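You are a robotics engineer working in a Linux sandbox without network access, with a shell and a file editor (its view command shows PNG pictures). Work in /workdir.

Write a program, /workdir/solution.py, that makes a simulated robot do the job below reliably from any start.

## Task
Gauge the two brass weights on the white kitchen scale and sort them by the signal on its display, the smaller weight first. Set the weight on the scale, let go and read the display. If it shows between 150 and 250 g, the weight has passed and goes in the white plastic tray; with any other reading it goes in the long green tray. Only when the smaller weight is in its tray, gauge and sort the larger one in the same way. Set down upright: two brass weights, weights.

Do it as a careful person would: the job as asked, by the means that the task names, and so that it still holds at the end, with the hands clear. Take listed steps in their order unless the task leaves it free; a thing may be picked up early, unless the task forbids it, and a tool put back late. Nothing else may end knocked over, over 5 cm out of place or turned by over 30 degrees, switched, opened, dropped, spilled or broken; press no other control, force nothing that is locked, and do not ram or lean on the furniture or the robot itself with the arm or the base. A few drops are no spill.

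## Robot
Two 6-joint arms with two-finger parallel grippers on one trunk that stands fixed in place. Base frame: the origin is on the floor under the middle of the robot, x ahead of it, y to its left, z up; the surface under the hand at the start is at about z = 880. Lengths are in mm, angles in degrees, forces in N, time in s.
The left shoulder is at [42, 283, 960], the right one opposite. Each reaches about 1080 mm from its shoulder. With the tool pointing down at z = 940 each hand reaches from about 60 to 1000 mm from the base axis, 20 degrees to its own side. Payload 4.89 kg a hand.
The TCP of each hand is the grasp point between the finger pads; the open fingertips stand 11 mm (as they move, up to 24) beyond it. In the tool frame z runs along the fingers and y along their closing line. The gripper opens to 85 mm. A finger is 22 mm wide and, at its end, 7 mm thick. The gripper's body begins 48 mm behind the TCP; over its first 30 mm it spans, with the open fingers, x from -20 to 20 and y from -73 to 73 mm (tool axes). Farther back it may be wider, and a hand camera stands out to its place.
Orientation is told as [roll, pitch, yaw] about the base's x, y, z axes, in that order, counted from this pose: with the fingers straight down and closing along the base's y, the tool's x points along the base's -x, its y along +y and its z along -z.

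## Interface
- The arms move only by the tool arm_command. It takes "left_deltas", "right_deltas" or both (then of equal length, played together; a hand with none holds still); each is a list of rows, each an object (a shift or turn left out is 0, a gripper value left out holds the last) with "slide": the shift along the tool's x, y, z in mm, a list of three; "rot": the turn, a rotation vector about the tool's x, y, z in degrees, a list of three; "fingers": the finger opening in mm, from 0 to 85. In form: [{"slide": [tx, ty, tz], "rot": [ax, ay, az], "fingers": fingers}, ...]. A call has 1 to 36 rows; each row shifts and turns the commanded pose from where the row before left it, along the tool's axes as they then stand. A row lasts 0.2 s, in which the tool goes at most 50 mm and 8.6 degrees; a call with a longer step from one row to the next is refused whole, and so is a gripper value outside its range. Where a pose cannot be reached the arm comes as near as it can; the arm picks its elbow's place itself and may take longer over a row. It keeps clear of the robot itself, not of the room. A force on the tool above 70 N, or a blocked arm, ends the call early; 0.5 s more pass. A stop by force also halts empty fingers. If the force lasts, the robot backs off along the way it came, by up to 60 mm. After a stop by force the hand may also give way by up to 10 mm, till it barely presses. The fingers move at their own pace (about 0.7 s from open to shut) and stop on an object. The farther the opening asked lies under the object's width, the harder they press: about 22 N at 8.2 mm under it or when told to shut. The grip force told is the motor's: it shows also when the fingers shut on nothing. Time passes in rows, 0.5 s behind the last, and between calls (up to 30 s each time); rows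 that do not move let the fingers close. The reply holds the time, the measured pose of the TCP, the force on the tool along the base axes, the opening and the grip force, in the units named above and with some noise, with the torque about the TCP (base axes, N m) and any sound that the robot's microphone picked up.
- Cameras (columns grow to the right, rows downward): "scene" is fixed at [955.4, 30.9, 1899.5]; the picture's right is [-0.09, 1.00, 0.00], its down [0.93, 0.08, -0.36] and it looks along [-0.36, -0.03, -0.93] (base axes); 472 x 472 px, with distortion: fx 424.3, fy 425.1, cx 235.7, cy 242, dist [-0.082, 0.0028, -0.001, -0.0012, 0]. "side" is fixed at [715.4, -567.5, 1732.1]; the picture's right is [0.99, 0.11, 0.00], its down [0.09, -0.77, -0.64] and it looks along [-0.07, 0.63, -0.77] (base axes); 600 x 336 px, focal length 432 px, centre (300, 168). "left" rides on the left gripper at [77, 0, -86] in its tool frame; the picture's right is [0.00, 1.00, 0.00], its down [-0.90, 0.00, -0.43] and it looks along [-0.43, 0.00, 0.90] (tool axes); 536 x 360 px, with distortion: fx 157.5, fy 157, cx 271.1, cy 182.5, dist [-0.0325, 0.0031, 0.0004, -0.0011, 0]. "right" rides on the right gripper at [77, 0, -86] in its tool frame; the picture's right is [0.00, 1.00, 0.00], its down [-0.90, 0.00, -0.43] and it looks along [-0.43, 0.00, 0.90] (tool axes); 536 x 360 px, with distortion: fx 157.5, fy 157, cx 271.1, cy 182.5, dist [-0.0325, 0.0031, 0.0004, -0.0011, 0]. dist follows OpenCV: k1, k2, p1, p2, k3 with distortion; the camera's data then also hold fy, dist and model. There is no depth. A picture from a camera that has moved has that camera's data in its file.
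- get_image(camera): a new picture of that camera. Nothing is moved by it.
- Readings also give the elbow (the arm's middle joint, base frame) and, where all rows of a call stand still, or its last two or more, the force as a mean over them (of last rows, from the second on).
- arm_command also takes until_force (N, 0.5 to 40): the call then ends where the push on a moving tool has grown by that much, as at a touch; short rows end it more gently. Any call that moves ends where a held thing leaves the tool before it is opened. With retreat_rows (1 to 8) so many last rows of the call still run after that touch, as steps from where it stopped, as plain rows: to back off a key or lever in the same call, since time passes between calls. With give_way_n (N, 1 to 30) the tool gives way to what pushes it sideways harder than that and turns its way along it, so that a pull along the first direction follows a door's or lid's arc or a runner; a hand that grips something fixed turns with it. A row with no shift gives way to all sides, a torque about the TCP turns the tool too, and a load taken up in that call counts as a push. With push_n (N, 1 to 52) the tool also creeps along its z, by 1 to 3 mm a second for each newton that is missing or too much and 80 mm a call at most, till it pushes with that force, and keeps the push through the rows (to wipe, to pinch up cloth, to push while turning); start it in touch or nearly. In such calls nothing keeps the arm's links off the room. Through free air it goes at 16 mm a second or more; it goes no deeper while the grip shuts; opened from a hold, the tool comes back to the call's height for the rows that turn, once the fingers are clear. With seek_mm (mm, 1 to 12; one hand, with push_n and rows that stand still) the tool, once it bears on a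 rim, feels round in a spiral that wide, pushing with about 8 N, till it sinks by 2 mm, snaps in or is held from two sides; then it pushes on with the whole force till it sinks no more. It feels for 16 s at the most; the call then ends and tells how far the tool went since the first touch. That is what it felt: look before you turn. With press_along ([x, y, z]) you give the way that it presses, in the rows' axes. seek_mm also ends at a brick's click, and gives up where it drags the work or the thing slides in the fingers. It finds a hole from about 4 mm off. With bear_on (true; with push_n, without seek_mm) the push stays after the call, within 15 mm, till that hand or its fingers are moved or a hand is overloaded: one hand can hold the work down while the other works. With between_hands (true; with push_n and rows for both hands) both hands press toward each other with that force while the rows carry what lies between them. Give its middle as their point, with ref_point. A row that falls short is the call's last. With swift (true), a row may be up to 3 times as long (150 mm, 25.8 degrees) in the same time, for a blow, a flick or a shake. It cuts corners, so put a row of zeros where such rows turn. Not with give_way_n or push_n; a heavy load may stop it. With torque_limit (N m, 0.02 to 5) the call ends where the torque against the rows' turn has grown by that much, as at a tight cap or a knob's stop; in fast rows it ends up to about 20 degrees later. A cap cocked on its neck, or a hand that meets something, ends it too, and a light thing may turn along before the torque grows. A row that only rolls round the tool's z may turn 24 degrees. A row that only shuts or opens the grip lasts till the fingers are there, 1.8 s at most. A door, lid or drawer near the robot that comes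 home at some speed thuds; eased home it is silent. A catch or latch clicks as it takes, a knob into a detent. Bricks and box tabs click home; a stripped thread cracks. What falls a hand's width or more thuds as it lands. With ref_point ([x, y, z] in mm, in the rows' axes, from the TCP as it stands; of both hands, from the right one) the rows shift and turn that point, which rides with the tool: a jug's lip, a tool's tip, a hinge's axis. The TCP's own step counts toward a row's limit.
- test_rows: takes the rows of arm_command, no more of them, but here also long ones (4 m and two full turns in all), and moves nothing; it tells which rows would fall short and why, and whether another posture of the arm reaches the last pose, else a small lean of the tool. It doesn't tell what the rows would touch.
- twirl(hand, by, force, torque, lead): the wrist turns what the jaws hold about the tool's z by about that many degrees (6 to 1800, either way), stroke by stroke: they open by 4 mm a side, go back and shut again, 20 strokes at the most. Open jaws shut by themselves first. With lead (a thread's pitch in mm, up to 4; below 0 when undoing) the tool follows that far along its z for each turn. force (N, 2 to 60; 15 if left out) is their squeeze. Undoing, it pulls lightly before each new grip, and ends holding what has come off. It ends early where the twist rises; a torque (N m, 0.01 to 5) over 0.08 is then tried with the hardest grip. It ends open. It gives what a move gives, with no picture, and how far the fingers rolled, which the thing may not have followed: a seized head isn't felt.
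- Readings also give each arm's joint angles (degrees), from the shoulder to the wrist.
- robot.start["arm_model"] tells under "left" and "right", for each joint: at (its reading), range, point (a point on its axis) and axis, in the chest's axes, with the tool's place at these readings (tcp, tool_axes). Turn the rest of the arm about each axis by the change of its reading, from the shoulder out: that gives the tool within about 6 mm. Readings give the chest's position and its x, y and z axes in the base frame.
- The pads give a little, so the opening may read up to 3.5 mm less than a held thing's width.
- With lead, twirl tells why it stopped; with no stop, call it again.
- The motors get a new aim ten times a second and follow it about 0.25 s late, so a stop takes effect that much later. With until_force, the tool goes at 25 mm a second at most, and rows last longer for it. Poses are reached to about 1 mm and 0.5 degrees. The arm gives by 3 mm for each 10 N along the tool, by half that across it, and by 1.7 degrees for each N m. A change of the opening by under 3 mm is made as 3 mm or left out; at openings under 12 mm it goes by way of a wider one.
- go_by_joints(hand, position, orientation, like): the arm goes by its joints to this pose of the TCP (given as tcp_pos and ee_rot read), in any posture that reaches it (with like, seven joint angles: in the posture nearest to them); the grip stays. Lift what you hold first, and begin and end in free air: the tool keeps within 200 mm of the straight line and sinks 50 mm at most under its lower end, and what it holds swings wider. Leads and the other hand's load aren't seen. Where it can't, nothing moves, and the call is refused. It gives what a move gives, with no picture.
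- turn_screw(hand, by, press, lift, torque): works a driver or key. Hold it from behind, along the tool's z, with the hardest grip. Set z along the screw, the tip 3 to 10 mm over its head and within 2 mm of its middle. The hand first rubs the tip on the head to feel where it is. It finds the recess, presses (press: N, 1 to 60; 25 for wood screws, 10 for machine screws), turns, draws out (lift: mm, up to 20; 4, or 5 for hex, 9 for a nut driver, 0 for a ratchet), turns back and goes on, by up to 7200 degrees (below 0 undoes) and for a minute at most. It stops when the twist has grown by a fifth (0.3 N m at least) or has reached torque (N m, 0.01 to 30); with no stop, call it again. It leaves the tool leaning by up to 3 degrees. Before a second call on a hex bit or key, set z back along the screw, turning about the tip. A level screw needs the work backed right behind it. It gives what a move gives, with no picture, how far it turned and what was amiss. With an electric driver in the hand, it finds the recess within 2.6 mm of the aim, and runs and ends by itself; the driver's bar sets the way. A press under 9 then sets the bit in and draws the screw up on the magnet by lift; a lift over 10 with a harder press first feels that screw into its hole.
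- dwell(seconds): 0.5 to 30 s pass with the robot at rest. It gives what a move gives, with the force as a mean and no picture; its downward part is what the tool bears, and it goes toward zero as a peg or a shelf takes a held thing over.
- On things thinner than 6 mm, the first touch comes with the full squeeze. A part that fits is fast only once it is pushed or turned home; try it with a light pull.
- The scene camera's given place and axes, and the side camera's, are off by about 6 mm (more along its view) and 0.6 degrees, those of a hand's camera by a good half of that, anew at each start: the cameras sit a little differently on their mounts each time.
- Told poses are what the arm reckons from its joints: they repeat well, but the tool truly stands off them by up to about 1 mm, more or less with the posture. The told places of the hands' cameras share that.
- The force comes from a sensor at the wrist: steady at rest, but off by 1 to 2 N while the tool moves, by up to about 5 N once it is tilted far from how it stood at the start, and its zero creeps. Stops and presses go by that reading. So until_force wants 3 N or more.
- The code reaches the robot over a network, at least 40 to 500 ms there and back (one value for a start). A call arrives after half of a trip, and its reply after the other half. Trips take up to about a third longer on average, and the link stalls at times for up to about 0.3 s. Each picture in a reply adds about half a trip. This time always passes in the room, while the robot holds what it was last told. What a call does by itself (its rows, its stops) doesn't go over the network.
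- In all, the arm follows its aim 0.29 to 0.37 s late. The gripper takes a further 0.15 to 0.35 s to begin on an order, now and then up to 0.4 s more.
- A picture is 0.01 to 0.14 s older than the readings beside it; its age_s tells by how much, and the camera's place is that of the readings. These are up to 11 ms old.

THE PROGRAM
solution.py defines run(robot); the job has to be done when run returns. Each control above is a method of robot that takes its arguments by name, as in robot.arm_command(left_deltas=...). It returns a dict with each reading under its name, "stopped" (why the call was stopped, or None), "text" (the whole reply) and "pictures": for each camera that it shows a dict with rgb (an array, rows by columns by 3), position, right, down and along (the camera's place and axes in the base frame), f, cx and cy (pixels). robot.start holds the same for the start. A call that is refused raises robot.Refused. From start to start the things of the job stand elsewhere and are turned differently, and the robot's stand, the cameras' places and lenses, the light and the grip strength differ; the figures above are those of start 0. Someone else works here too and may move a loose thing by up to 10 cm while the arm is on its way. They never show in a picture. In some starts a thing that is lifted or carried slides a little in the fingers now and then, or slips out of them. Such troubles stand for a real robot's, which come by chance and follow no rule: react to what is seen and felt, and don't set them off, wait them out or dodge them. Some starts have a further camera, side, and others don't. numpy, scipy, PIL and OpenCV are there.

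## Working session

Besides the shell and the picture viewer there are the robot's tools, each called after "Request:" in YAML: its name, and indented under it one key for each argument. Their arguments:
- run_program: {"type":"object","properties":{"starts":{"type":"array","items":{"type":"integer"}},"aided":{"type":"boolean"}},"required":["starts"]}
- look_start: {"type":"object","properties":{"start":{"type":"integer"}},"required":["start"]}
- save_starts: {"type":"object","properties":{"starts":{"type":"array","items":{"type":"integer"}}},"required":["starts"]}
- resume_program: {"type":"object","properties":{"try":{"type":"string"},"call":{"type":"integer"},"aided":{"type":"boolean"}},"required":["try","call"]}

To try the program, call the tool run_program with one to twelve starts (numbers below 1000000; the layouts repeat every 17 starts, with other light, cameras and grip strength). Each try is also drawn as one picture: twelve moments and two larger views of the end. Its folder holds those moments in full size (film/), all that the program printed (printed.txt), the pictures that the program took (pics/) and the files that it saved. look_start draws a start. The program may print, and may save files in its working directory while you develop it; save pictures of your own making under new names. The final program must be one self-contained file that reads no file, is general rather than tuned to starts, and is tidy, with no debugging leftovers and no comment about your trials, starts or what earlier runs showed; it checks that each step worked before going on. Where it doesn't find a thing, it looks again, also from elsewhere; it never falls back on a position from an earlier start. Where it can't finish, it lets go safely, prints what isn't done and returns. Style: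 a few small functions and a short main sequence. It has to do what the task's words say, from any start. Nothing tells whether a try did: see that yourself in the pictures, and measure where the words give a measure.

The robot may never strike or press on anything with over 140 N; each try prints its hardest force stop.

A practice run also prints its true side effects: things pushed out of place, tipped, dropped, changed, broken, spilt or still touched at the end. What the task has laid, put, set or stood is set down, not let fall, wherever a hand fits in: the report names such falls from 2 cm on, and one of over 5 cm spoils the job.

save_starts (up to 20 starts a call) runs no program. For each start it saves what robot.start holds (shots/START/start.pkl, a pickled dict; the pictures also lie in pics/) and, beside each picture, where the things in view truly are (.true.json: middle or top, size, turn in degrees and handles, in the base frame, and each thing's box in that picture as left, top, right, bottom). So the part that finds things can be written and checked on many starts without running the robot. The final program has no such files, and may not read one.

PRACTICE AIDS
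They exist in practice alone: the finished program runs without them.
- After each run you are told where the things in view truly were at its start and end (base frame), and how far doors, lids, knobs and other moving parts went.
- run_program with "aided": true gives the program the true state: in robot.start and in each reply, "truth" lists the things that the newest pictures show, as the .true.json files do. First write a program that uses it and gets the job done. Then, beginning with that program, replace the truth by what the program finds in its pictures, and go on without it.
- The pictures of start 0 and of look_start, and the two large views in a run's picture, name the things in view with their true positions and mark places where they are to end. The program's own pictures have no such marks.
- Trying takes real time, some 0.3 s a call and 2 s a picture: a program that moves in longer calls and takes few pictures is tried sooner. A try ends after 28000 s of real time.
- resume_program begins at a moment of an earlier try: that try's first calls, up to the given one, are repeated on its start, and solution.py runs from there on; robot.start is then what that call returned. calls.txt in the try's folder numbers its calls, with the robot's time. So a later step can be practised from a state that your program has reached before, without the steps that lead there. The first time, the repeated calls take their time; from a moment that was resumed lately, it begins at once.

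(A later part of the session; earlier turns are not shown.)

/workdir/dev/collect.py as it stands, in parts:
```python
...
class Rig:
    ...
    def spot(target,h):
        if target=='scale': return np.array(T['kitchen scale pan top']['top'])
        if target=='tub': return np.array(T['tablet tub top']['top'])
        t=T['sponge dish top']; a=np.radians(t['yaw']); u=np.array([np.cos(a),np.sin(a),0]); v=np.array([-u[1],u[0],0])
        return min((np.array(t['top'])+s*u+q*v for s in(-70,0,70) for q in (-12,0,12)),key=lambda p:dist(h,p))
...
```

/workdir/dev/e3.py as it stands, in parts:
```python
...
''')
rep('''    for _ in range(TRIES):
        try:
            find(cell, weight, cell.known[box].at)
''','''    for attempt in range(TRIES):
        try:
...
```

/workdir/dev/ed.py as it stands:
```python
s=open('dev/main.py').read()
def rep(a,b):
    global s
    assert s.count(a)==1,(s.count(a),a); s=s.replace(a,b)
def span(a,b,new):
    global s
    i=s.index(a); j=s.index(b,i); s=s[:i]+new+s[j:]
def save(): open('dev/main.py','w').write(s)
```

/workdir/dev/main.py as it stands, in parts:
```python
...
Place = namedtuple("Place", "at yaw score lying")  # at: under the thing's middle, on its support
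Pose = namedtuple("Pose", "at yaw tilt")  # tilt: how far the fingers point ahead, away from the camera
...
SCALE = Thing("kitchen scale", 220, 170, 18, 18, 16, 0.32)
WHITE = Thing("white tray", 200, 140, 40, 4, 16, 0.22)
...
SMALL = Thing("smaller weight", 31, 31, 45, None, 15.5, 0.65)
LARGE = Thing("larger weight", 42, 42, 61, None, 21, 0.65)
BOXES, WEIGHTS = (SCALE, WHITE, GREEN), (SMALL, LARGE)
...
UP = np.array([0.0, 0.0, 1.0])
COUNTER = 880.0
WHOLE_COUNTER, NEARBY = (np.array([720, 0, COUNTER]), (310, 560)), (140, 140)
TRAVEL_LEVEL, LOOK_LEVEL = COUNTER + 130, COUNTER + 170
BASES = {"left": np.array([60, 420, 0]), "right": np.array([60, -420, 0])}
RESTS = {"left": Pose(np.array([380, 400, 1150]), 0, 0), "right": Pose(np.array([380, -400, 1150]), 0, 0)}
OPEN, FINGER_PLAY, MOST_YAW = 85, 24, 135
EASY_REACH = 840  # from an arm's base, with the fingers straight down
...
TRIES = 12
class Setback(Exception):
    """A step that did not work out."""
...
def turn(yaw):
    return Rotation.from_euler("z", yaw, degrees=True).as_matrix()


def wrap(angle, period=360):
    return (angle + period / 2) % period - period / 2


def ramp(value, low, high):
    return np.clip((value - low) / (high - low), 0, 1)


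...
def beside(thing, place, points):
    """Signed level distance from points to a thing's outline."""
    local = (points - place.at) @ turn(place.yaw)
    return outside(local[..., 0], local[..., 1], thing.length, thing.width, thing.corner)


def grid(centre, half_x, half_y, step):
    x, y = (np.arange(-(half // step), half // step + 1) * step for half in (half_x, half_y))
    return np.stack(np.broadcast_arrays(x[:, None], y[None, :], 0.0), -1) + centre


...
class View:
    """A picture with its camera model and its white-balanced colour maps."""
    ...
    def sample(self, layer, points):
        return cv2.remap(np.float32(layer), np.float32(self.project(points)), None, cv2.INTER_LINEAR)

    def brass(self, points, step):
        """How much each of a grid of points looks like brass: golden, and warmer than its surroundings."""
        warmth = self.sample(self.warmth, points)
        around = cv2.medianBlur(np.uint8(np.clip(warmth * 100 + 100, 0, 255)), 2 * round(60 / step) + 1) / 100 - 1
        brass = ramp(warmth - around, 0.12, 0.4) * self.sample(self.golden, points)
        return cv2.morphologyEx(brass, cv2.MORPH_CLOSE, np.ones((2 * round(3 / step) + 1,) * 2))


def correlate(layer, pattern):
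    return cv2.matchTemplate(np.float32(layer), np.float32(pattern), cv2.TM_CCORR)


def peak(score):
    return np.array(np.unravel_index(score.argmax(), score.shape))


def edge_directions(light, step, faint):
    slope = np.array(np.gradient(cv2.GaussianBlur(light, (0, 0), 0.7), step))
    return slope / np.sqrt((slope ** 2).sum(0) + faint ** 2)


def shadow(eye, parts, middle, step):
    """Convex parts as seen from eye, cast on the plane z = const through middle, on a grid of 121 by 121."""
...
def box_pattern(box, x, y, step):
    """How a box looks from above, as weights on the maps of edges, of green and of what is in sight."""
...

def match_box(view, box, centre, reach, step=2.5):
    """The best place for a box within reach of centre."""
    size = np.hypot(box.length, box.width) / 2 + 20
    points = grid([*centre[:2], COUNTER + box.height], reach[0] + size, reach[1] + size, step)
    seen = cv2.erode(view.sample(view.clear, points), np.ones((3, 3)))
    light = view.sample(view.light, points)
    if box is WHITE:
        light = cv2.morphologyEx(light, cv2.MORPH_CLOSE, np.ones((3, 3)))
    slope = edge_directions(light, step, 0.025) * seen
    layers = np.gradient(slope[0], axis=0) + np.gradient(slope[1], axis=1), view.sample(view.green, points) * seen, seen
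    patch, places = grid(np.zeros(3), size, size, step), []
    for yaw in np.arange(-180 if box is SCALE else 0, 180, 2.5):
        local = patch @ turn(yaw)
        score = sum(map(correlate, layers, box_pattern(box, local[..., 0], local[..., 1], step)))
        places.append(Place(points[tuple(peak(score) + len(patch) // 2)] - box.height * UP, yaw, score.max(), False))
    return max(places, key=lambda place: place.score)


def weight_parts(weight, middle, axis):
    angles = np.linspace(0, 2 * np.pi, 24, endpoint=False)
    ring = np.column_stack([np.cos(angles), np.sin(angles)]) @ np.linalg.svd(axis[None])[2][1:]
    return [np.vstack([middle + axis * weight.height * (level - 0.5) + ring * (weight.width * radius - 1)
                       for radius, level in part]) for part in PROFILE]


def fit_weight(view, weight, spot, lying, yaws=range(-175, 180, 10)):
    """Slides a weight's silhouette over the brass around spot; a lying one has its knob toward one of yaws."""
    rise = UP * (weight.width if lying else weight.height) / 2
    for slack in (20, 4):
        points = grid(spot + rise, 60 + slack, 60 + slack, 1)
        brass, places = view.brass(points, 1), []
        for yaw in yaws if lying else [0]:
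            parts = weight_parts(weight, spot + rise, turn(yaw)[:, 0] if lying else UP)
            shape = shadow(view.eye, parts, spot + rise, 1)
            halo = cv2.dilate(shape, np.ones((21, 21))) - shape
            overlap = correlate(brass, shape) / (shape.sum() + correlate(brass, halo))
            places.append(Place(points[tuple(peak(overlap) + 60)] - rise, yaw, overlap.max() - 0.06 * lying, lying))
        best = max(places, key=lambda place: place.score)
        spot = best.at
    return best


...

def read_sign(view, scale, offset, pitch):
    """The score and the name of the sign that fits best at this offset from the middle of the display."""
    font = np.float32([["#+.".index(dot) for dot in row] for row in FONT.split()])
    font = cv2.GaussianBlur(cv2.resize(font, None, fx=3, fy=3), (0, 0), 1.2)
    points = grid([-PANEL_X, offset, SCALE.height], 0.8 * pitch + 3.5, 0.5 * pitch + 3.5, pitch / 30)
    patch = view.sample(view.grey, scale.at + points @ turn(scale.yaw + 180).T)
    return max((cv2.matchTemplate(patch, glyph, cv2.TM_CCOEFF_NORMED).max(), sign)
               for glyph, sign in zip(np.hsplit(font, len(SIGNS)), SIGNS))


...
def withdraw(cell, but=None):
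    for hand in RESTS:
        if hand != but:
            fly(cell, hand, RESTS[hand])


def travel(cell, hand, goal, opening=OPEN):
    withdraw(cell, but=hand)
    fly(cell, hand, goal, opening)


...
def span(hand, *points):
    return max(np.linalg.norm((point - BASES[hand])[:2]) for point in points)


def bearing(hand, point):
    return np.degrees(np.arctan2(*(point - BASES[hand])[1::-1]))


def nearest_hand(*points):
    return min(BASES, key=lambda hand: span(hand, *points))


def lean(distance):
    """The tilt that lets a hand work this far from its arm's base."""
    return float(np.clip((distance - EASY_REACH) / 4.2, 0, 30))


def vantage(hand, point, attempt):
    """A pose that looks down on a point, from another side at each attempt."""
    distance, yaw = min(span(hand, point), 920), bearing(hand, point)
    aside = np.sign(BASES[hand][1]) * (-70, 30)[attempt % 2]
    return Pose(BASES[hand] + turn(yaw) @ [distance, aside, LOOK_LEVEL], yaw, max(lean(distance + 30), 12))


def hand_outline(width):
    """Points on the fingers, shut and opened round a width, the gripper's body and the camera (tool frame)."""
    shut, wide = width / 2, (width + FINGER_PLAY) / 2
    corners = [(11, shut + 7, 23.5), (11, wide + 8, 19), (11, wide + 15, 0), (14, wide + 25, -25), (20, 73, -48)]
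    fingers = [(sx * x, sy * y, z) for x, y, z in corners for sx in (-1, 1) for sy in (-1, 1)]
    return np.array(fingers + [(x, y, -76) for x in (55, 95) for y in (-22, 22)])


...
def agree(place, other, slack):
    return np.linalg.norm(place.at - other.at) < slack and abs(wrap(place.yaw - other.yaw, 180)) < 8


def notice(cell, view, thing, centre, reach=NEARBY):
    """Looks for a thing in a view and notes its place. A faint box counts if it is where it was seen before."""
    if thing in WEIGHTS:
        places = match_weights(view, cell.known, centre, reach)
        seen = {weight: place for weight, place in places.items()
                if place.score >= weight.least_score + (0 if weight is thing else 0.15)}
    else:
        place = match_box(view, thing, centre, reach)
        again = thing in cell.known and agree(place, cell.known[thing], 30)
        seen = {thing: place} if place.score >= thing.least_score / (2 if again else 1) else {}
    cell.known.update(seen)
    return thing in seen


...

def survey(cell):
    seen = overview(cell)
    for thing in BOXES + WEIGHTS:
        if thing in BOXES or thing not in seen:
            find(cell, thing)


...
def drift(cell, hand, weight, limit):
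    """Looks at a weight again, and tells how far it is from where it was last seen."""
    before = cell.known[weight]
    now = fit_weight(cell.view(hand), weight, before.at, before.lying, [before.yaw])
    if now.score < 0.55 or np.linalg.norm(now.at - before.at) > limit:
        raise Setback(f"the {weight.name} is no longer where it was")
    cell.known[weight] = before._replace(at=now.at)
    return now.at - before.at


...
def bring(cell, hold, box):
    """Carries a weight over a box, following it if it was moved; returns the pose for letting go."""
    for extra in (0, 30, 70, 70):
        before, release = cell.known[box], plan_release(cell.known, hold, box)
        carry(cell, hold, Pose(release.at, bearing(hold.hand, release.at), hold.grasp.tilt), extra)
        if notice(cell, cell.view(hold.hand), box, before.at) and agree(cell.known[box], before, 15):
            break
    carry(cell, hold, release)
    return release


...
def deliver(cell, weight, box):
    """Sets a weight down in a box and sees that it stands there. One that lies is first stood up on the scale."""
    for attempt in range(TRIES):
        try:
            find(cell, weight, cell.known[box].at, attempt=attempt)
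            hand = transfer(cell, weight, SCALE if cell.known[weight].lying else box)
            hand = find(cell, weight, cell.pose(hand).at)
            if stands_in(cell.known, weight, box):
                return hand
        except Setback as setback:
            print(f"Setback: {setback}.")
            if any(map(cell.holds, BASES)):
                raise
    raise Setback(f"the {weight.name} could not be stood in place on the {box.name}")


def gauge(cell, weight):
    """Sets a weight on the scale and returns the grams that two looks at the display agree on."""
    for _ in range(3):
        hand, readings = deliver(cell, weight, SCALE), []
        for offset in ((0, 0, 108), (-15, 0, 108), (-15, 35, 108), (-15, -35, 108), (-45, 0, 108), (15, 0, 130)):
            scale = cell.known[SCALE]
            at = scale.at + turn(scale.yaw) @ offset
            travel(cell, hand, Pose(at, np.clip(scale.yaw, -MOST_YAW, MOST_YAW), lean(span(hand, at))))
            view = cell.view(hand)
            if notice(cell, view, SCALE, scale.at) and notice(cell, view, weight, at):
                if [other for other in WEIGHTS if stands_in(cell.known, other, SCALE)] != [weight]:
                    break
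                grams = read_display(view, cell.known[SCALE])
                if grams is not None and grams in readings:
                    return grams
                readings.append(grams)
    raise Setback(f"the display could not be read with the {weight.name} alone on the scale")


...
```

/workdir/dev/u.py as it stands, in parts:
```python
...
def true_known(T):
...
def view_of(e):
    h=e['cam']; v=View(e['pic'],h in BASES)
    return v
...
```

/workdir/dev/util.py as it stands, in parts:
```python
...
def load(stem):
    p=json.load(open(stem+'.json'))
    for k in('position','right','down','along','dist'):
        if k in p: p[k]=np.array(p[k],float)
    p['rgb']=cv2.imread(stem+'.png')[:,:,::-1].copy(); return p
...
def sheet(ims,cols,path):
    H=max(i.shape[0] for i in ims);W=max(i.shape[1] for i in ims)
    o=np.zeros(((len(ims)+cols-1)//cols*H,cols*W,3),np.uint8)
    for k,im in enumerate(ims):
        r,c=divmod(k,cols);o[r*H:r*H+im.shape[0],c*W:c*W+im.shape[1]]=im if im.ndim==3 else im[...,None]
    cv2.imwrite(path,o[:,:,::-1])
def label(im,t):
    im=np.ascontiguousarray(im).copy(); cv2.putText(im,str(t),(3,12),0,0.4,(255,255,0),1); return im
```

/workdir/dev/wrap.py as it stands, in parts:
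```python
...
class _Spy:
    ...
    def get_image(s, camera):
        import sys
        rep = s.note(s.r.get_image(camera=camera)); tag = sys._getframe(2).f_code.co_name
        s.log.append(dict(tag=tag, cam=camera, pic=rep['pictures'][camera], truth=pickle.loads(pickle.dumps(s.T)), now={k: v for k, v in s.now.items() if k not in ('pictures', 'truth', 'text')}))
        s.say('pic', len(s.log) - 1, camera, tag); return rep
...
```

View /workdir/runs/017_start13/film.png

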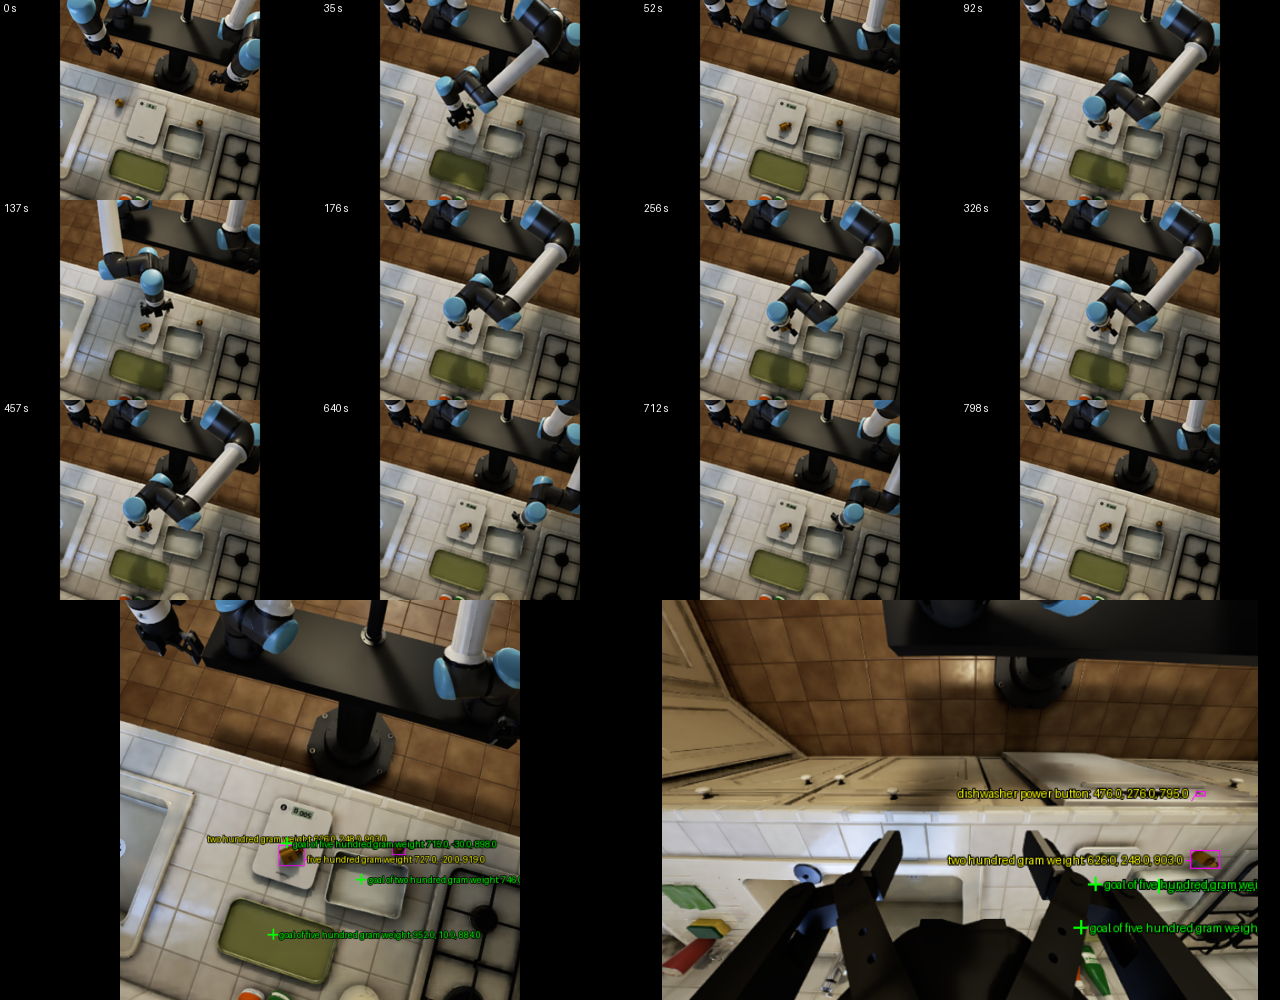

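```bash
cd /workdir && cat dev/u.py; cat > dev/bm.py <<'EOF'
import sys; sys.path.insert(0,'dev')
from u import *
from util import *
L=pickle.load(open(f'runs/{sys.argv[1]}/log.pkl','rb')); w=SMALL if sys.argv[2]=='s' else LARGE; out=[]
for k in map(int,sys.argv[3:]):
    e=L[k]; v=View(e['pic'],e['cam']!='scene'); K=true_known(e['truth']); p=K[w]
    pts=grid(p.at+UP*w.height/2,80,80,1)
    rgb=np.dstack([v.sample(e['pic']['rgb'][...,c],pts) for c in range(3)])
    b=v.brass(pts,1); wm=v.sample(v.warmth,pts); g=v.sample(v.golden,pts)
    row=[np.clip(rgb*1.6,0,255)]+[np.dstack([x*255]*3) for x in (b,np.clip(wm/2,0,1),g)]
    s=[round(fit_weight(v,w,p.at,l).score,2) for l in (False,True)]
    out.append(label(cv2.resize(np.uint8(np.hstack(row)),None,fx=1.5,fy=1.5),f'{k} {e["tag"]} {s}'))
sheet(out,1,'dev/m1.png')
EOF
python3 dev/bm.py 017_start4 l 39 40 43 41
```

```text
import sys,time; sys.path.insert(0,'dev')
from util import *
from main import *
import main
from multiprocessing import Pool
cv2.setNumThreads(1)
NAME={SMALL:'two hundred gram weight',LARGE:'five hundred gram weight'}
def true_known(T):
    K={}
    if 'kitchen scale pan top' in T:
        t=T['kitchen scale pan top']; yaw=t['yaw']+90; K[SCALE]=Place(np.array([*t['top'][:2],880.])-turn(yaw)[:,0]*18,yaw,1,False)
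    for b,n in((WHITE,'tablet tub top'),(GREEN,'sponge dish top')):
        if n in T: K[b]=Place(np.array([*T[n]['top'][:2],880.]),T[n]['yaw'],1,False)
    for w,n in NAME.items():
        if n in T: K[w]=Place(np.array([*T[n]['centre'][:2],T[n]['foot_top_z'][0]]),0,1,T[n]['tilt']>45)
    return K
def view_of(e):
    h=e['cam']; v=View(e['pic'],h in BASES)
    return v
def pc(a,q=(0,5,50,95,100)): return np.percentile(a,q).round(2)
```

View /workdir/dev/m1.png

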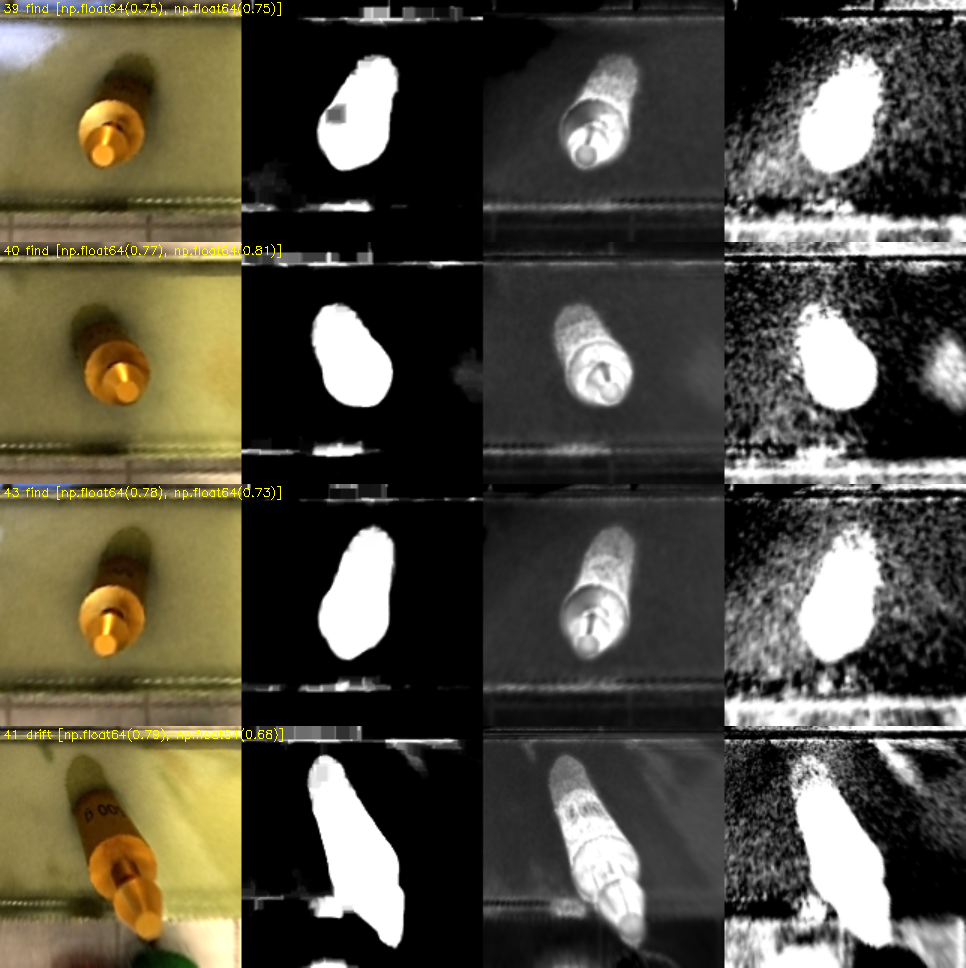

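```bash
cd /workdir && cat > dev/t_pair.py <<'EOF'
import sys; sys.path.insert(0,'dev')
from u import *
import glob
def fit2(views, weight, spot, lying, mirror=0, edgew=0):
    rise = UP * (weight.width if lying else weight.height) / 2
    for slack in (20, 4):
        points = grid(spot + rise, 60 + slack, 60 + slack, 1)
        brasses, places = [v.brass(points, 1) for v in views], []
        for yaw in range(-175, 180, 10) if lying else [0]:
            parts = weight_parts(weight, spot + rise, turn(yaw)[:, 0] if lying else UP); ov=0
            for v,brass in zip(views,brasses):
                shape = shadow(v.eye, parts, spot + rise, 1)
                halo = np.float32(cv2.dilate(shape, np.ones((21, 21))) - shape)
                if mirror: halo*=1-mirror*shadow(v.eye,[p*[1,1,-1]+2*spot[2]*UP for p in parts],spot+rise,1)
                ov = ov+correlate(brass, shape) / (shape.sum() + correlate(brass, halo))/len(views)
            places.append(Place(points[tuple(peak(ov) + 60)] - rise, yaw, ov.max(), lying))
        best = max(places, key=lambda place: place.score); spot = best.at
    return best
def job(d):
    L=pickle.load(open(d+'/log.pkl','rb')); out=[]
    idx=[i for i,e in enumerate(L) if e['tag']=='find']
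    for i,j in zip(idx,idx[1:]):
        a,b=L[i],L[j]
        if a['cam']!=b['cam']: continue
        va,vb=view_of(a),view_of(b); dist=np.linalg.norm(va.eye-vb.eye)
        if not 70<dist<130: continue
        for w in WEIGHTS:
            Ka,Kb=true_known(a['truth']),true_known(b['truth'])
            if w not in Ka or np.linalg.norm(Ka[w].at-Kb[w].at)>2: continue
            p=Ka[w]; tcp=np.array(a['now'][a['cam']+'_tcp_pos'])
            if np.linalg.norm((tcp-p.at)[:2])>110: continue
            fl=[bx.floor for bx in BOXES if bx in Ka and beside(bx,Ka[bx],p.at)<8]; at=np.array([*p.at[:2],880+max(fl,default=0)])
            r=[]
            for m in (0,.5):
                for vs in ([va],[vb],[va,vb]):
                    s,l=(fit2(vs,w,at,ly,m).score for ly in (False,True)); r.append(f'{s:.2f}/{l:.2f}')
            out.append(f"{d[5:]} {i},{j} {w.name[:5]} {'LY' if p.lying else 'st'} z{at[2]:.0f} "+' '.join(r[:3])+' | '+' '.join(r[3:]))
    return out[:3]+out[-1:]*(len(out)>3)
with Pool() as P:
    for o in P.map(job,sorted(glob.glob('runs/01[67]_*'))):
        for l in o: print(l)
EOF
time python3 dev/t_pair.py
```

```text
016_start0 8,11 small LY z884 0.79/0.83 0.67/0.83 0.73/0.82 | 0.84/0.87 0.69/0.87 0.75/0.86
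016_start11 16,18 small st z884 0.73/0.69 0.76/0.67 0.73/0.66 | 0.73/0.70 0.76/0.67 0.73/0.67
016_start11 16,18 large LY z884 0.78/0.84 0.65/0.85 0.70/0.83 | 0.81/0.87 0.67/0.89 0.73/0.86
016_start11 18,19 small st z884 0.76/0.67 0.78/0.66 0.74/0.65 | 0.76/0.67 0.78/0.66 0.75/0.66
016_start11 18,19 large LY z884 0.65/0.85 0.77/0.88 0.69/0.84 | 0.67/0.89 0.80/0.89 0.72/0.87
016_start4 9,10 small LY z898 0.75/0.87 0.70/0.87 0.71/0.87 | 0.78/0.90 0.72/0.88 0.75/0.89
016_start4 27,28 small LY z898 0.75/0.88 0.70/0.87 0.71/0.87 | 0.78/0.91 0.72/0.90 0.74/0.90
016_start4 28,36 small LY z898 0.70/0.87 0.75/0.87 0.72/0.86 | 0.72/0.90 0.79/0.90 0.75/0.89
016_start4 100,108 small LY z898 0.69/0.87 0.76/0.89 0.72/0.87 | 0.72/0.90 0.79/0.91 0.74/0.90
017_start11 16,18 small st z884 0.73/0.70 0.76/0.66 0.72/0.66 | 0.74/0.70 0.76/0.67 0.73/0.67
017_start11 16,18 large LY z884 0.79/0.85 0.66/0.85 0.71/0.83 | 0.83/0.88 0.67/0.89 0.74/0.87
017_start11 18,19 small st z884 0.76/0.66 0.77/0.65 0.74/0.65 | 0.76/0.67 0.77/0.66 0.75/0.65
017_start11 23,24 large LY z898 0.74/0.93 0.79/0.95 0.74/0.93 | 0.74/0.95 0.84/0.95 0.77/0.95
017_start13 43,46 small st z880 0.86/0.85 0.90/0.81 0.87/0.77 | 0.87/0.85 0.92/0.81 0.89/0.78
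017_start4 12,13 small LY z898 0.75/0.88 0.70/0.86 0.71/0.86 | 0.79/0.91 0.72/0.88 0.74/0.89
017_start4 39,40 large st z884 0.75/0.81 0.77/0.87 0.76/0.73 | 0.80/0.84 0.82/0.88 0.81/0.77
017_start4 40,43 large st z884 0.77/0.87 0.78/0.79 0.77/0.75 | 0.82/0.88 0.83/0.84 0.82/0.79
017_start4 56,59 large st z884 0.77/0.87 0.77/0.79 0.77/0.76 | 0.82/0.89 0.83/0.83 0.82/0.80
real	0m26.519s
user	0m41.567s
sys	0m0.521s
```

```bash
cd /workdir && cat > dev/e5.py <<'EOF'
import sys; sys.path.insert(0,'dev')
from ed import *
span('def match_box(','def weight_parts','''def box_maps(view, box, points, step):
    seen = cv2.erode(view.sample(view.clear, points), np.ones((3, 3)))
    light = view.sample(view.light, points)
    if box is WHITE:
        light = cv2.morphologyEx(light, cv2.MORPH_CLOSE, np.ones((3, 3)))
    slope = edge_directions(light, step, 0.025) * seen
    return np.gradient(slope[0], axis=0) + np.gradient(slope[1], axis=1), view.sample(view.green, points) * seen, seen


def match_box(views, box, centre, reach, step=2.5):
    """The best place for a box within reach of centre."""
    size = np.hypot(box.length, box.width) / 2 + 20
    points = grid([*centre[:2], COUNTER + box.height], reach[0] + size, reach[1] + size, step)
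    maps = np.mean([box_maps(view, box, points, step) for view in views], 0)
    patch, places = grid(np.zeros(3), size, size, step), []
    for yaw in np.arange(-180 if box is SCALE else 0, 180, 2.5):
        local = patch @ turn(yaw)
        score = sum(map(correlate, maps, box_pattern(box, local[..., 0], local[..., 1], step)))
        places.append(Place(points[tuple(peak(score) + len(patch) // 2)] - box.height * UP, yaw, score.max(), False))
    return max(places, key=lambda place: place.score)


''')
span('def fit_weight(','def read_sign','''def overlap(brass, shape):
    """For each shift of a shape, how well it covers a brass patch."""
    halo = cv2.dilate(shape, np.ones((21, 21))) - shape
    return correlate(brass, shape) / (shape.sum() + correlate(brass, halo))


def fit_weight(views, weight, spot, lying, yaws=range(-175, 180, 10)):
    """Slides a weight's silhouette over the brass around spot; a lying one has its knob toward one of yaws."""
    rise = UP * (weight.width if lying else weight.height) / 2
    for slack in (20, 4):
        points, places = grid(spot + rise, 60 + slack, 60 + slack, 1), []
        sights = [(view.eye, view.brass(points, 1)) for view in views]
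        for yaw in yaws if lying else [0]:
            parts = weight_parts(weight, spot + rise, turn(yaw)[:, 0] if lying else UP)
            score = np.mean([overlap(brass, shadow(eye, parts, spot + rise, 1)) for eye, brass in sights], 0)
            places.append(Place(points[tuple(peak(score) + 60)] - rise, yaw, score.max() - 0.05 * lying, lying))
        best = max(places, key=lambda place: place.score)
        spot = best.at
    return best


def match_weights(views, known, centre, reach):
    """The places of the weights within reach of centre: each brass patch is the weight that fits it best."""
    points = grid([*centre[:2], COUNTER + 30], *reach, 3)
    brass, yellow = views[0].brass(points, 3), views[0].sample(views[0].yellow, points)
    patches, yellow = (cv2.GaussianBlur(layer, (0, 0), 3.5) for layer in (brass, brass * yellow))
    middles = (patches > 0.35) & (patches == cv2.dilate(patches, np.ones((13, 13)))) & (yellow > -0.08)
    fits = []
    for spot, hue in zip(points[middles], yellow[middles]):
        floors = [box.floor for box in BOXES if box in known and beside(box, known[box], spot) < 8]
        spot[2] = COUNTER + max(floors, default=0)
        guesses = [(weight, fit_weight(views, weight, spot, lying)) for weight in WEIGHTS for lying in (False, True)]
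        weight, place = max(guesses, key=lambda fit: fit[1].score)
        fits.append((weight, place._replace(score=place.score - 0.1 * ramp(hue, 0.2, 0))))
    return dict(sorted(fits, key=lambda fit: fit[1].score))


''')
span('def vantage','def hand_outline','''def vantages(hand, point):
    """Two poses that look down on a point from either side, which tells a standing weight from a lying one."""
    distance, yaw, outward = min(span(hand, point), 920), bearing(hand, point), np.sign(BASES[hand][1])
    return [Pose(BASES[hand] + turn(yaw) @ [distance, outward * aside, LOOK_LEVEL], yaw, max(lean(distance + 30), 12))
            for aside in (-70, 30)]


''')
span('def notice(','def survey','''def notice(cell, views, thing, centre, reach=NEARBY):
    """Looks for a thing in views and notes its place. A faint box counts if it is where it was seen before."""
    if thing in WEIGHTS:
        places = match_weights(views, cell.known, centre, reach)
        seen = {weight: place for weight, place in places.items()
                if place.score >= weight.least_score + (0 if weight is thing else 0.15)}
    else:
        place = match_box(views, thing, centre, reach)
        again = thing in cell.known and agree(place, cell.known[thing], 30)
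        seen = {thing: place} if place.score >= thing.least_score / (2 if again else 1) else {}
    cell.known.update(seen)
    return thing in seen


def look(cell, hand, pose):
    travel(cell, hand, pose)
    return cell.view(hand)


def overview(cell):
    """Draws both arms back and notes what the scene camera shows; returns the things it saw."""
    withdraw(cell)
    view = cell.view("scene")
    return [thing for thing in BOXES + WEIGHTS if notice(cell, [view], thing, *WHOLE_COUNTER)]


def clues(cell, thing):
    """Where a thing may be: at its last place, or where the scene camera or a hand along the counter sees it."""
    if thing in cell.known:
        yield cell.known[thing].at
    if thing in overview(cell):
        yield cell.known[thing].at
    for tilt, (hand, y) in product((15, 40), LOOKOUTS):
        view = look(cell, hand, Pose(np.array([560 + 2 * tilt, y, LOOK_LEVEL + 60]), 0, tilt))
        if notice(cell, [view], thing, *WHOLE_COUNTER):
            yield cell.known[thing].at


def find(cell, thing, *also_reach):
    """Sees a thing from near with the hand that best reaches it and these points; returns that hand."""
    for clue in clues(cell, thing):
        hand = nearest_hand(clue, *also_reach)
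        views = [look(cell, hand, pose) for pose in vantages(hand, clue)]
        for box in BOXES:
            if thing in WEIGHTS and beside(box, cell.known[box], clue) < 100:
                notice(cell, views, box, cell.known[box].at)
        if notice(cell, views, thing, clue):
            return hand
    raise Setback(f"the {thing.name} was not found")


''')
rep('''OPEN, FINGER_PLAY''','''LOOKOUTS = ("left", 360), ("left", 120), ("right", -120), ("right", -360)
OPEN, FINGER_PLAY''')
rep("fit_weight(cell.view(hand), weight","fit_weight([cell.view(hand)], weight")
rep("notice(cell, cell.view(hold.hand), box","notice(cell, [cell.view(hold.hand)], box")
rep('''    for attempt in range(TRIES):
        try:
            find(cell, weight, cell.known[box].at, attempt=attempt)
''','''    for _ in range(TRIES):
        try:
            find(cell, weight, cell.known[box].at)
''')
rep('''            travel(cell, hand, Pose(at, np.clip(scale.yaw, -MOST_YAW, MOST_YAW), lean(span(hand, at))))
            view = cell.view(hand)
            if notice(cell, view, SCALE, scale.at) and notice(cell, view, weight, at):
''','''            view = look(cell, hand, Pose(at, np.clip(scale.yaw, -MOST_YAW, MOST_YAW), lean(span(hand, at))))
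            if notice(cell, [view], SCALE, scale.at) and notice(cell, [view], weight, at):
''')
save()
s=open('dev/wrap.py').read()
s=s.replace("tag = sys._getframe(2).f_code.co_name","f = sys._getframe(2)\n        while f.f_code.co_name in ('look', '<listcomp>'): f = f.f_back\n        tag = f.f_code.co_name")
open('dev/wrap.py','w').write(s)
EOF
python3 dev/e5.py; cat dev/main.py dev/wrap.py > solution.py && python3 -c "import solution" && echo ok
```

```text
ok
```

Request:
run_program:
  starts: [4,39,72,74,27,33]
  aided: true

```text
start 4: the program ran to its end; ended at 244 s after 152 calls; force stops 0; side effects: none; picture: runs/018_start4/film.png
truly, at the start (base frame, mm): two hundred gram weight middle [539.0, -53.0, 903.0], turned -74.0 degrees; kitchen scale pan top [638.0, -223.0, 898.0], turned -90.0 degrees; tablet tub top [569.0, 140.0, 884.0], turned 76.0 degrees; five hundred gram weight middle [520.0, -423.0, 911.0], turned -90.0 degrees; sponge dish top [875.0, -183.0, 884.0], turned -90.0 degrees; kitchen scale tare button middle [534.0, -278.0, 899.0], slid to -0.0 (shut 0.0, open 2.0); kitchen scale middle [620.0, -223.0, 889.0], turned -90.0 degrees; tablet tub middle [569.0, 140.0, 900.0], turned 76.0 degrees; sponge dish middle [875.0, -183.0, 887.0], turned -90.0 degrees
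truly, at the end (base frame, mm): two hundred gram weight middle [565.0, 134.0, 907.0], turned -84.0 degrees; kitchen scale pan top [638.0, -223.0, 898.0], turned -90.0 degrees; tablet tub top [569.0, 140.0, 884.0], turned 76.0 degrees; five hundred gram weight middle [871.0, -188.0, 915.0], turned -79.0 degrees; sponge dish top [875.0, -183.0, 884.0], turned -90.0 degrees; kitchen scale tare button middle [534.0, -278.0, 899.0], slid to -0.0 (shut 0.0, open 2.0); dishwasher power button middle [376.0, 276.0, 795.0], slid to -0.0 (shut 0.0, open 3.0); kitchen scale middle [620.0, -223.0, 889.0], turned -90.0 degrees; tablet tub middle [569.0, 140.0, 900.0], turned 76.0 degrees
truly, parts that move: kitchen scale tare button slides from 0 (shut) to 2 (open) mm: -0 at the start, -0 to -0 on the way, -0 at the end; soap dispenser pump slides from 0 (shut) to 13 (open) mm: -0 at the start, -0 to -0 on the way, -0 at the end; dishwasher start button slides from 0 (shut) to 3 (open) mm: -0 at the start, -0 to -0 on the way, -0 at the end; dishwasher power button slides from 0 (shut) to 3 (open) mm: -0 at the start, -0 to -0 on the way, -0 at the end
Setback: the smaller weight is no longer where it was.
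The smaller weight read 200 g and stands in the white tray.
The larger weight read 500 g and stands in the green tray.

start 39: the program ran to its end; ended at 239 s after 152 calls; force stops 0; side effects: none; picture: runs/018_start39/film.png
truly, at the start (base frame, mm): two hundred gram weight middle [470.0, 198.0, 903.0], turned 116.0 degrees; kitchen scale pan top [623.0, -30.0, 898.0], turned -90.0 degrees; tablet tub top [653.0, 241.0, 884.0], turned -82.0 degrees; five hundred gram weight middle [480.0, -309.0, 911.0], turned 103.0 degrees; sponge dish top [908.0, -190.0, 884.0], turned 158.0 degrees; tablet tub middle [653.0, 241.0, 900.0], turned -82.0 degrees; kitchen scale tare button middle [519.0, -85.0, 899.0], slid to -0.0 (shut 0.0, open 2.0); kitchen scale middle [605.0, -30.0, 889.0], turned -90.0 degrees; tasting spoon middle [920.0, 273.0, 1027.0], turned 160.0 degrees; pastry spatula middle [945.0, 223.0, 1022.0], turned -110.0 degrees
truly, at the end (base frame, mm): two hundred gram weight middle [652.0, 237.0, 907.0], turned 127.0 degrees; kitchen scale pan top [623.0, -30.0, 898.0], turned -90.0 degrees; tablet tub top [653.0, 241.0, 884.0], turned -82.0 degrees; five hundred gram weight middle [904.0, -186.0, 915.0], turned 98.0 degrees; sponge dish top [908.0, -190.0, 884.0], turned 158.0 degrees; dishwasher power button middle [426.0, 276.0, 795.0], slid to -0.0 (shut 0.0, open 3.0); tablet tub middle [653.0, 241.0, 900.0], turned -82.0 degrees; kitchen scale tare button middle [519.0, -85.0, 899.0], slid to -0.0 (shut 0.0, open 2.0)
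truly, parts that move: kitchen scale tare button slides from 0 (shut) to 2 (open) mm: -0 at the start, -0 to -0 on the way, -0 at the end; soap dispenser pump slides from 0 (shut) to 13 (open) mm: -0 at the start, -0 to -0 on the way, -0 at the end; dishwasher power button slides from 0 (shut) to 3 (open) mm: -0 at the start, -0 to -0 on the way, -0 at the end; dishwasher start button slides from 0 (shut) to 3 (open) mm: -0 at the start, -0 to -0 on the way, -0 at the end; dishwasher door turns from 0 (shut) to 89 (open) degrees: -0 at the start, -0 to -0 on the way, -0 at the end
The smaller weight read 200 g and stands in the white tray.
The larger weight read 500 g and stands in the green tray.

start 72: the program ran to its end; ended at 258 s after 161 calls; force stops 0; side effects: none; picture: runs/018_start72/film.png
truly, at the start (base frame, mm): two hundred gram weight middle [539.0, -53.0, 903.0], turned -74.0 degrees; kitchen scale pan top [638.0, -223.0, 898.0], turned -90.0 degrees; tablet tub top [569.0, 140.0, 884.0], turned 76.0 degrees; five hundred gram weight middle [520.0, -423.0, 911.0], turned -90.0 degrees; sponge dish top [875.0, -183.0, 884.0], turned -90.0 degrees; tablet tub middle [569.0, 140.0, 900.0], turned 76.0 degrees; kitchen scale tare button middle [534.0, -278.0, 899.0], slid to -0.0 (shut 0.0, open 2.0); kitchen scale middle [620.0, -223.0, 889.0], turned -90.0 degrees; tasting spoon middle [935.0, 80.0, 1027.0], turned 160.0 degrees; sink plug middle [590.0, -835.0, 900.0], turned -90.0 degrees; pastry spatula middle [960.0, 30.0, 1022.0], turned -110.0 degrees; serving spoon middle [981.0, 107.0, 1043.0], turned 65.0 degrees; tap spout middle [884.0, -761.0, 984.0], turned to 0.0 degrees (shut -10.0, open 70.0)
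truly, at the end (base frame, mm): two hundred gram weight middle [566.0, 136.0, 907.0], turned -69.0 degrees; kitchen scale pan top [638.0, -223.0, 898.0], turned -90.0 degrees; tablet tub top [569.0, 140.0, 884.0], turned 76.0 degrees; five hundred gram weight middle [872.0, -186.0, 915.0], turned -78.0 degrees; sponge dish top [875.0, -183.0, 884.0], turned -90.0 degrees; kitchen scale tare button middle [534.0, -278.0, 899.0], slid to -0.0 (shut 0.0, open 2.0); dishwasher power button middle [376.0, 276.0, 795.0], slid to -0.0 (shut 0.0, open 3.0); kitchen scale middle [620.0, -223.0, 889.0], turned -90.0 degrees; tablet tub middle [569.0, 140.0, 900.0], turned 76.0 degrees
truly, parts that move: kitchen scale tare button slides from 0 (shut) to 2 (open) mm: -0 at the start, -0 to -0 on the way, -0 at the end; tap spout turns from -10 (shut) to 70 (open) degrees: 0 at the start, 0 to 0 on the way, 0 at the end; soap dispenser pump slides from 0 (shut) to 13 (open) mm: -0 at the start, -0 to -0 on the way, -0 at the end; dishwasher power button slides from 0 (shut) to 3 (open) mm: -0 at the start, -0 to -0 on the way, -0 at the end
The smaller weight read 200 g and stands in the white tray.
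The larger weight read 500 g and stands in the green tray.

start 74: the program ran to its end; ended at 341 s after 220 calls; force stops 0; side effects: none; picture: runs/018_start74/film.png
truly, at the start (base frame, mm): two hundred gram weight middle [568.0, 107.0, 903.0], turned -173.0 degrees; kitchen scale pan top [688.0, -145.0, 898.0], turned -90.0 degrees; tablet tub top [586.0, 256.0, 884.0], turned -72.0 degrees; five hundred gram weight middle [567.0, -275.0, 911.0], turned 125.0 degrees; sponge dish top [927.0, -115.0, 884.0], turned 83.0 degrees; kitchen scale tare button middle [584.0, -200.0, 899.0], slid to -0.0 (shut 0.0, open 2.0); kitchen scale middle [670.0, -145.0, 889.0], turned -90.0 degrees; tablet tub middle [586.0, 256.0, 900.0], turned -72.0 degrees
truly, at the end (base frame, mm): two hundred gram weight middle [586.0, 248.0, 907.0], turned 176.0 degrees; kitchen scale pan top [688.0, -145.0, 898.0], turned -90.0 degrees; tablet tub top [586.0, 256.0, 884.0], turned -72.0 degrees; five hundred gram weight middle [930.0, -119.0, 915.0], turned 97.0 degrees; sponge dish top [927.0, -115.0, 884.0], turned 83.0 degrees; tablet tub middle [586.0, 256.0, 900.0], turned -72.0 degrees; dishwasher power button middle [426.0, 276.0, 795.0], slid to -0.0 (shut 0.0, open 3.0); kitchen scale tare button middle [584.0, -200.0, 899.0], slid to -0.0 (shut 0.0, open 2.0)
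truly, parts that move: kitchen scale tare button slides from 0 (shut) to 2 (open) mm: -0 at the start, -0 to -0 on the way, -0 at the end; soap dispenser pump slides from 0 (shut) to 13 (open) mm: -0 at the start, -0 to -0 on the way, -0 at the end; dishwasher start button slides from 0 (shut) to 3 (open) mm: -0 at the start, -0 to -0 on the way, -0 at the end; dishwasher power button slides from 0 (shut) to 3 (open) mm: -0 at the start, -0 to -0 on the way, -0 at the end
Setback: the smaller weight slipped out of the fingers.
Setback: the smaller weight slipped out of the fingers.
The smaller weight read 200 g and stands in the white tray.
The larger weight read 500 g and stands in the green tray.

start 27: the program ran to its end; ended at 246 s after 147 calls; force stops 0; side effects: none; picture: runs/018_start27/film.png
truly, at the start (base frame, mm): two hundred gram weight middle [514.0, -65.0, 903.0], turned 79.0 degrees; kitchen scale pan top [638.0, -225.0, 898.0], turned -90.0 degrees; tablet tub top [590.0, 170.0, 884.0], turned -125.0 degrees; five hundred gram weight middle [488.0, -364.0, 911.0], turned 83.0 degrees; sponge dish top [849.0, -184.0, 884.0], turned 81.0 degrees; kitchen scale tare button middle [534.0, -280.0, 899.0], slid to -0.0 (shut 0.0, open 2.0); kitchen scale middle [620.0, -225.0, 889.0], turned -90.0 degrees; tablet tub middle [590.0, 170.0, 900.0], turned -125.0 degrees; sponge dish middle [849.0, -184.0, 887.0], turned 81.0 degrees
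truly, at the end (base frame, mm): two hundred gram weight middle [585.0, 170.0, 907.0], turned 81.0 degrees; kitchen scale pan top [638.0, -225.0, 898.0], turned -90.0 degrees; tablet tub top [590.0, 170.0, 884.0], turned -125.0 degrees; five hundred gram weight middle [844.0, -183.0, 915.0], turned 88.0 degrees; sponge dish top [849.0, -184.0, 884.0], turned 81.0 degrees; kitchen scale tare button middle [534.0, -280.0, 899.0], slid to -0.0 (shut 0.0, open 2.0); kitchen scale middle [620.0, -225.0, 889.0], turned -90.0 degrees; dishwasher power button middle [376.0, 226.0, 795.0], slid to -0.0 (shut 0.0, open 3.0); tablet tub middle [590.0, 170.0, 900.0], turned -125.0 degrees
truly, parts that move: kitchen scale tare button slides from 0 (shut) to 2 (open) mm: -0 at the start, -0 to -0 on the way, -0 at the end; soap dispenser pump slides from 0 (shut) to 13 (open) mm: -0 at the start, -0 to -0 on the way, -0 at the end; dishwasher start button slides from 0 (shut) to 3 (open) mm: -0 at the start, -0 to -0 on the way, -0 at the end; dishwasher power button slides from 0 (shut) to 3 (open) mm: -0 at the start, -0 to -0 on the way, -0 at the end
The smaller weight read 200 g and stands in the white tray.
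The larger weight read 500 g and stands in the green tray.

start 33: the program ran to its end; ended at 248 s after 143 calls; force stops 0; side effects: none; picture: runs/018_start33/film.png
truly, at the start (base frame, mm): two hundred gram weight middle [538.0, 23.0, 903.0], turned -24.0 degrees; kitchen scale pan top [688.0, -127.0, 898.0], turned -90.0 degrees; tablet tub top [783.0, 221.0, 884.0], turned -163.0 degrees; five hundred gram weight middle [572.0, -353.0, 911.0], turned -30.0 degrees; sponge dish top [930.0, -177.0, 884.0], turned -82.0 degrees; kitchen scale tare button middle [584.0, -182.0, 899.0], slid to -0.0 (shut 0.0, open 2.0); kitchen scale middle [670.0, -127.0, 889.0], turned -90.0 degrees; sponge dish middle [930.0, -177.0, 887.0], turned -82.0 degrees
truly, at the end (base frame, mm): two hundred gram weight middle [781.0, 217.0, 907.0], turned -9.0 degrees; kitchen scale pan top [688.0, -127.0, 898.0], turned -90.0 degrees; tablet tub top [783.0, 221.0, 884.0], turned -163.0 degrees; five hundred gram weight middle [935.0, -181.0, 915.0], turned -22.0 degrees; sponge dish top [930.0, -177.0, 884.0], turned -82.0 degrees; kitchen scale tare button middle [584.0, -182.0, 899.0], slid to -0.0 (shut 0.0, open 2.0); dishwasher power button middle [426.0, 226.0, 795.0], slid to -0.0 (shut 0.0, open 3.0)
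truly, parts that move: kitchen scale tare button slides from 0 (shut) to 2 (open) mm: -0 at the start, -0 to -0 on the way, -0 at the end; soap dispenser pump slides from 0 (shut) to 13 (open) mm: -0 at the start, -0 to -0 on the way, -0 at the end; dishwasher start button slides from 0 (shut) to 3 (open) mm: -0 at the start, -0 to -0 on the way, -0 at the end; dishwasher door turns from 0 (shut) to 89 (open) degrees: -0 at the start, -0 to -0 on the way, -0 at the end; dishwasher power button slides from 0 (shut) to 3 (open) mm: -0 at the start, -0 to -0 on the way, -0 at the end
The smaller weight read 200 g and stands in the white tray.
The larger weight read 500 g and stands in the green tray.
```

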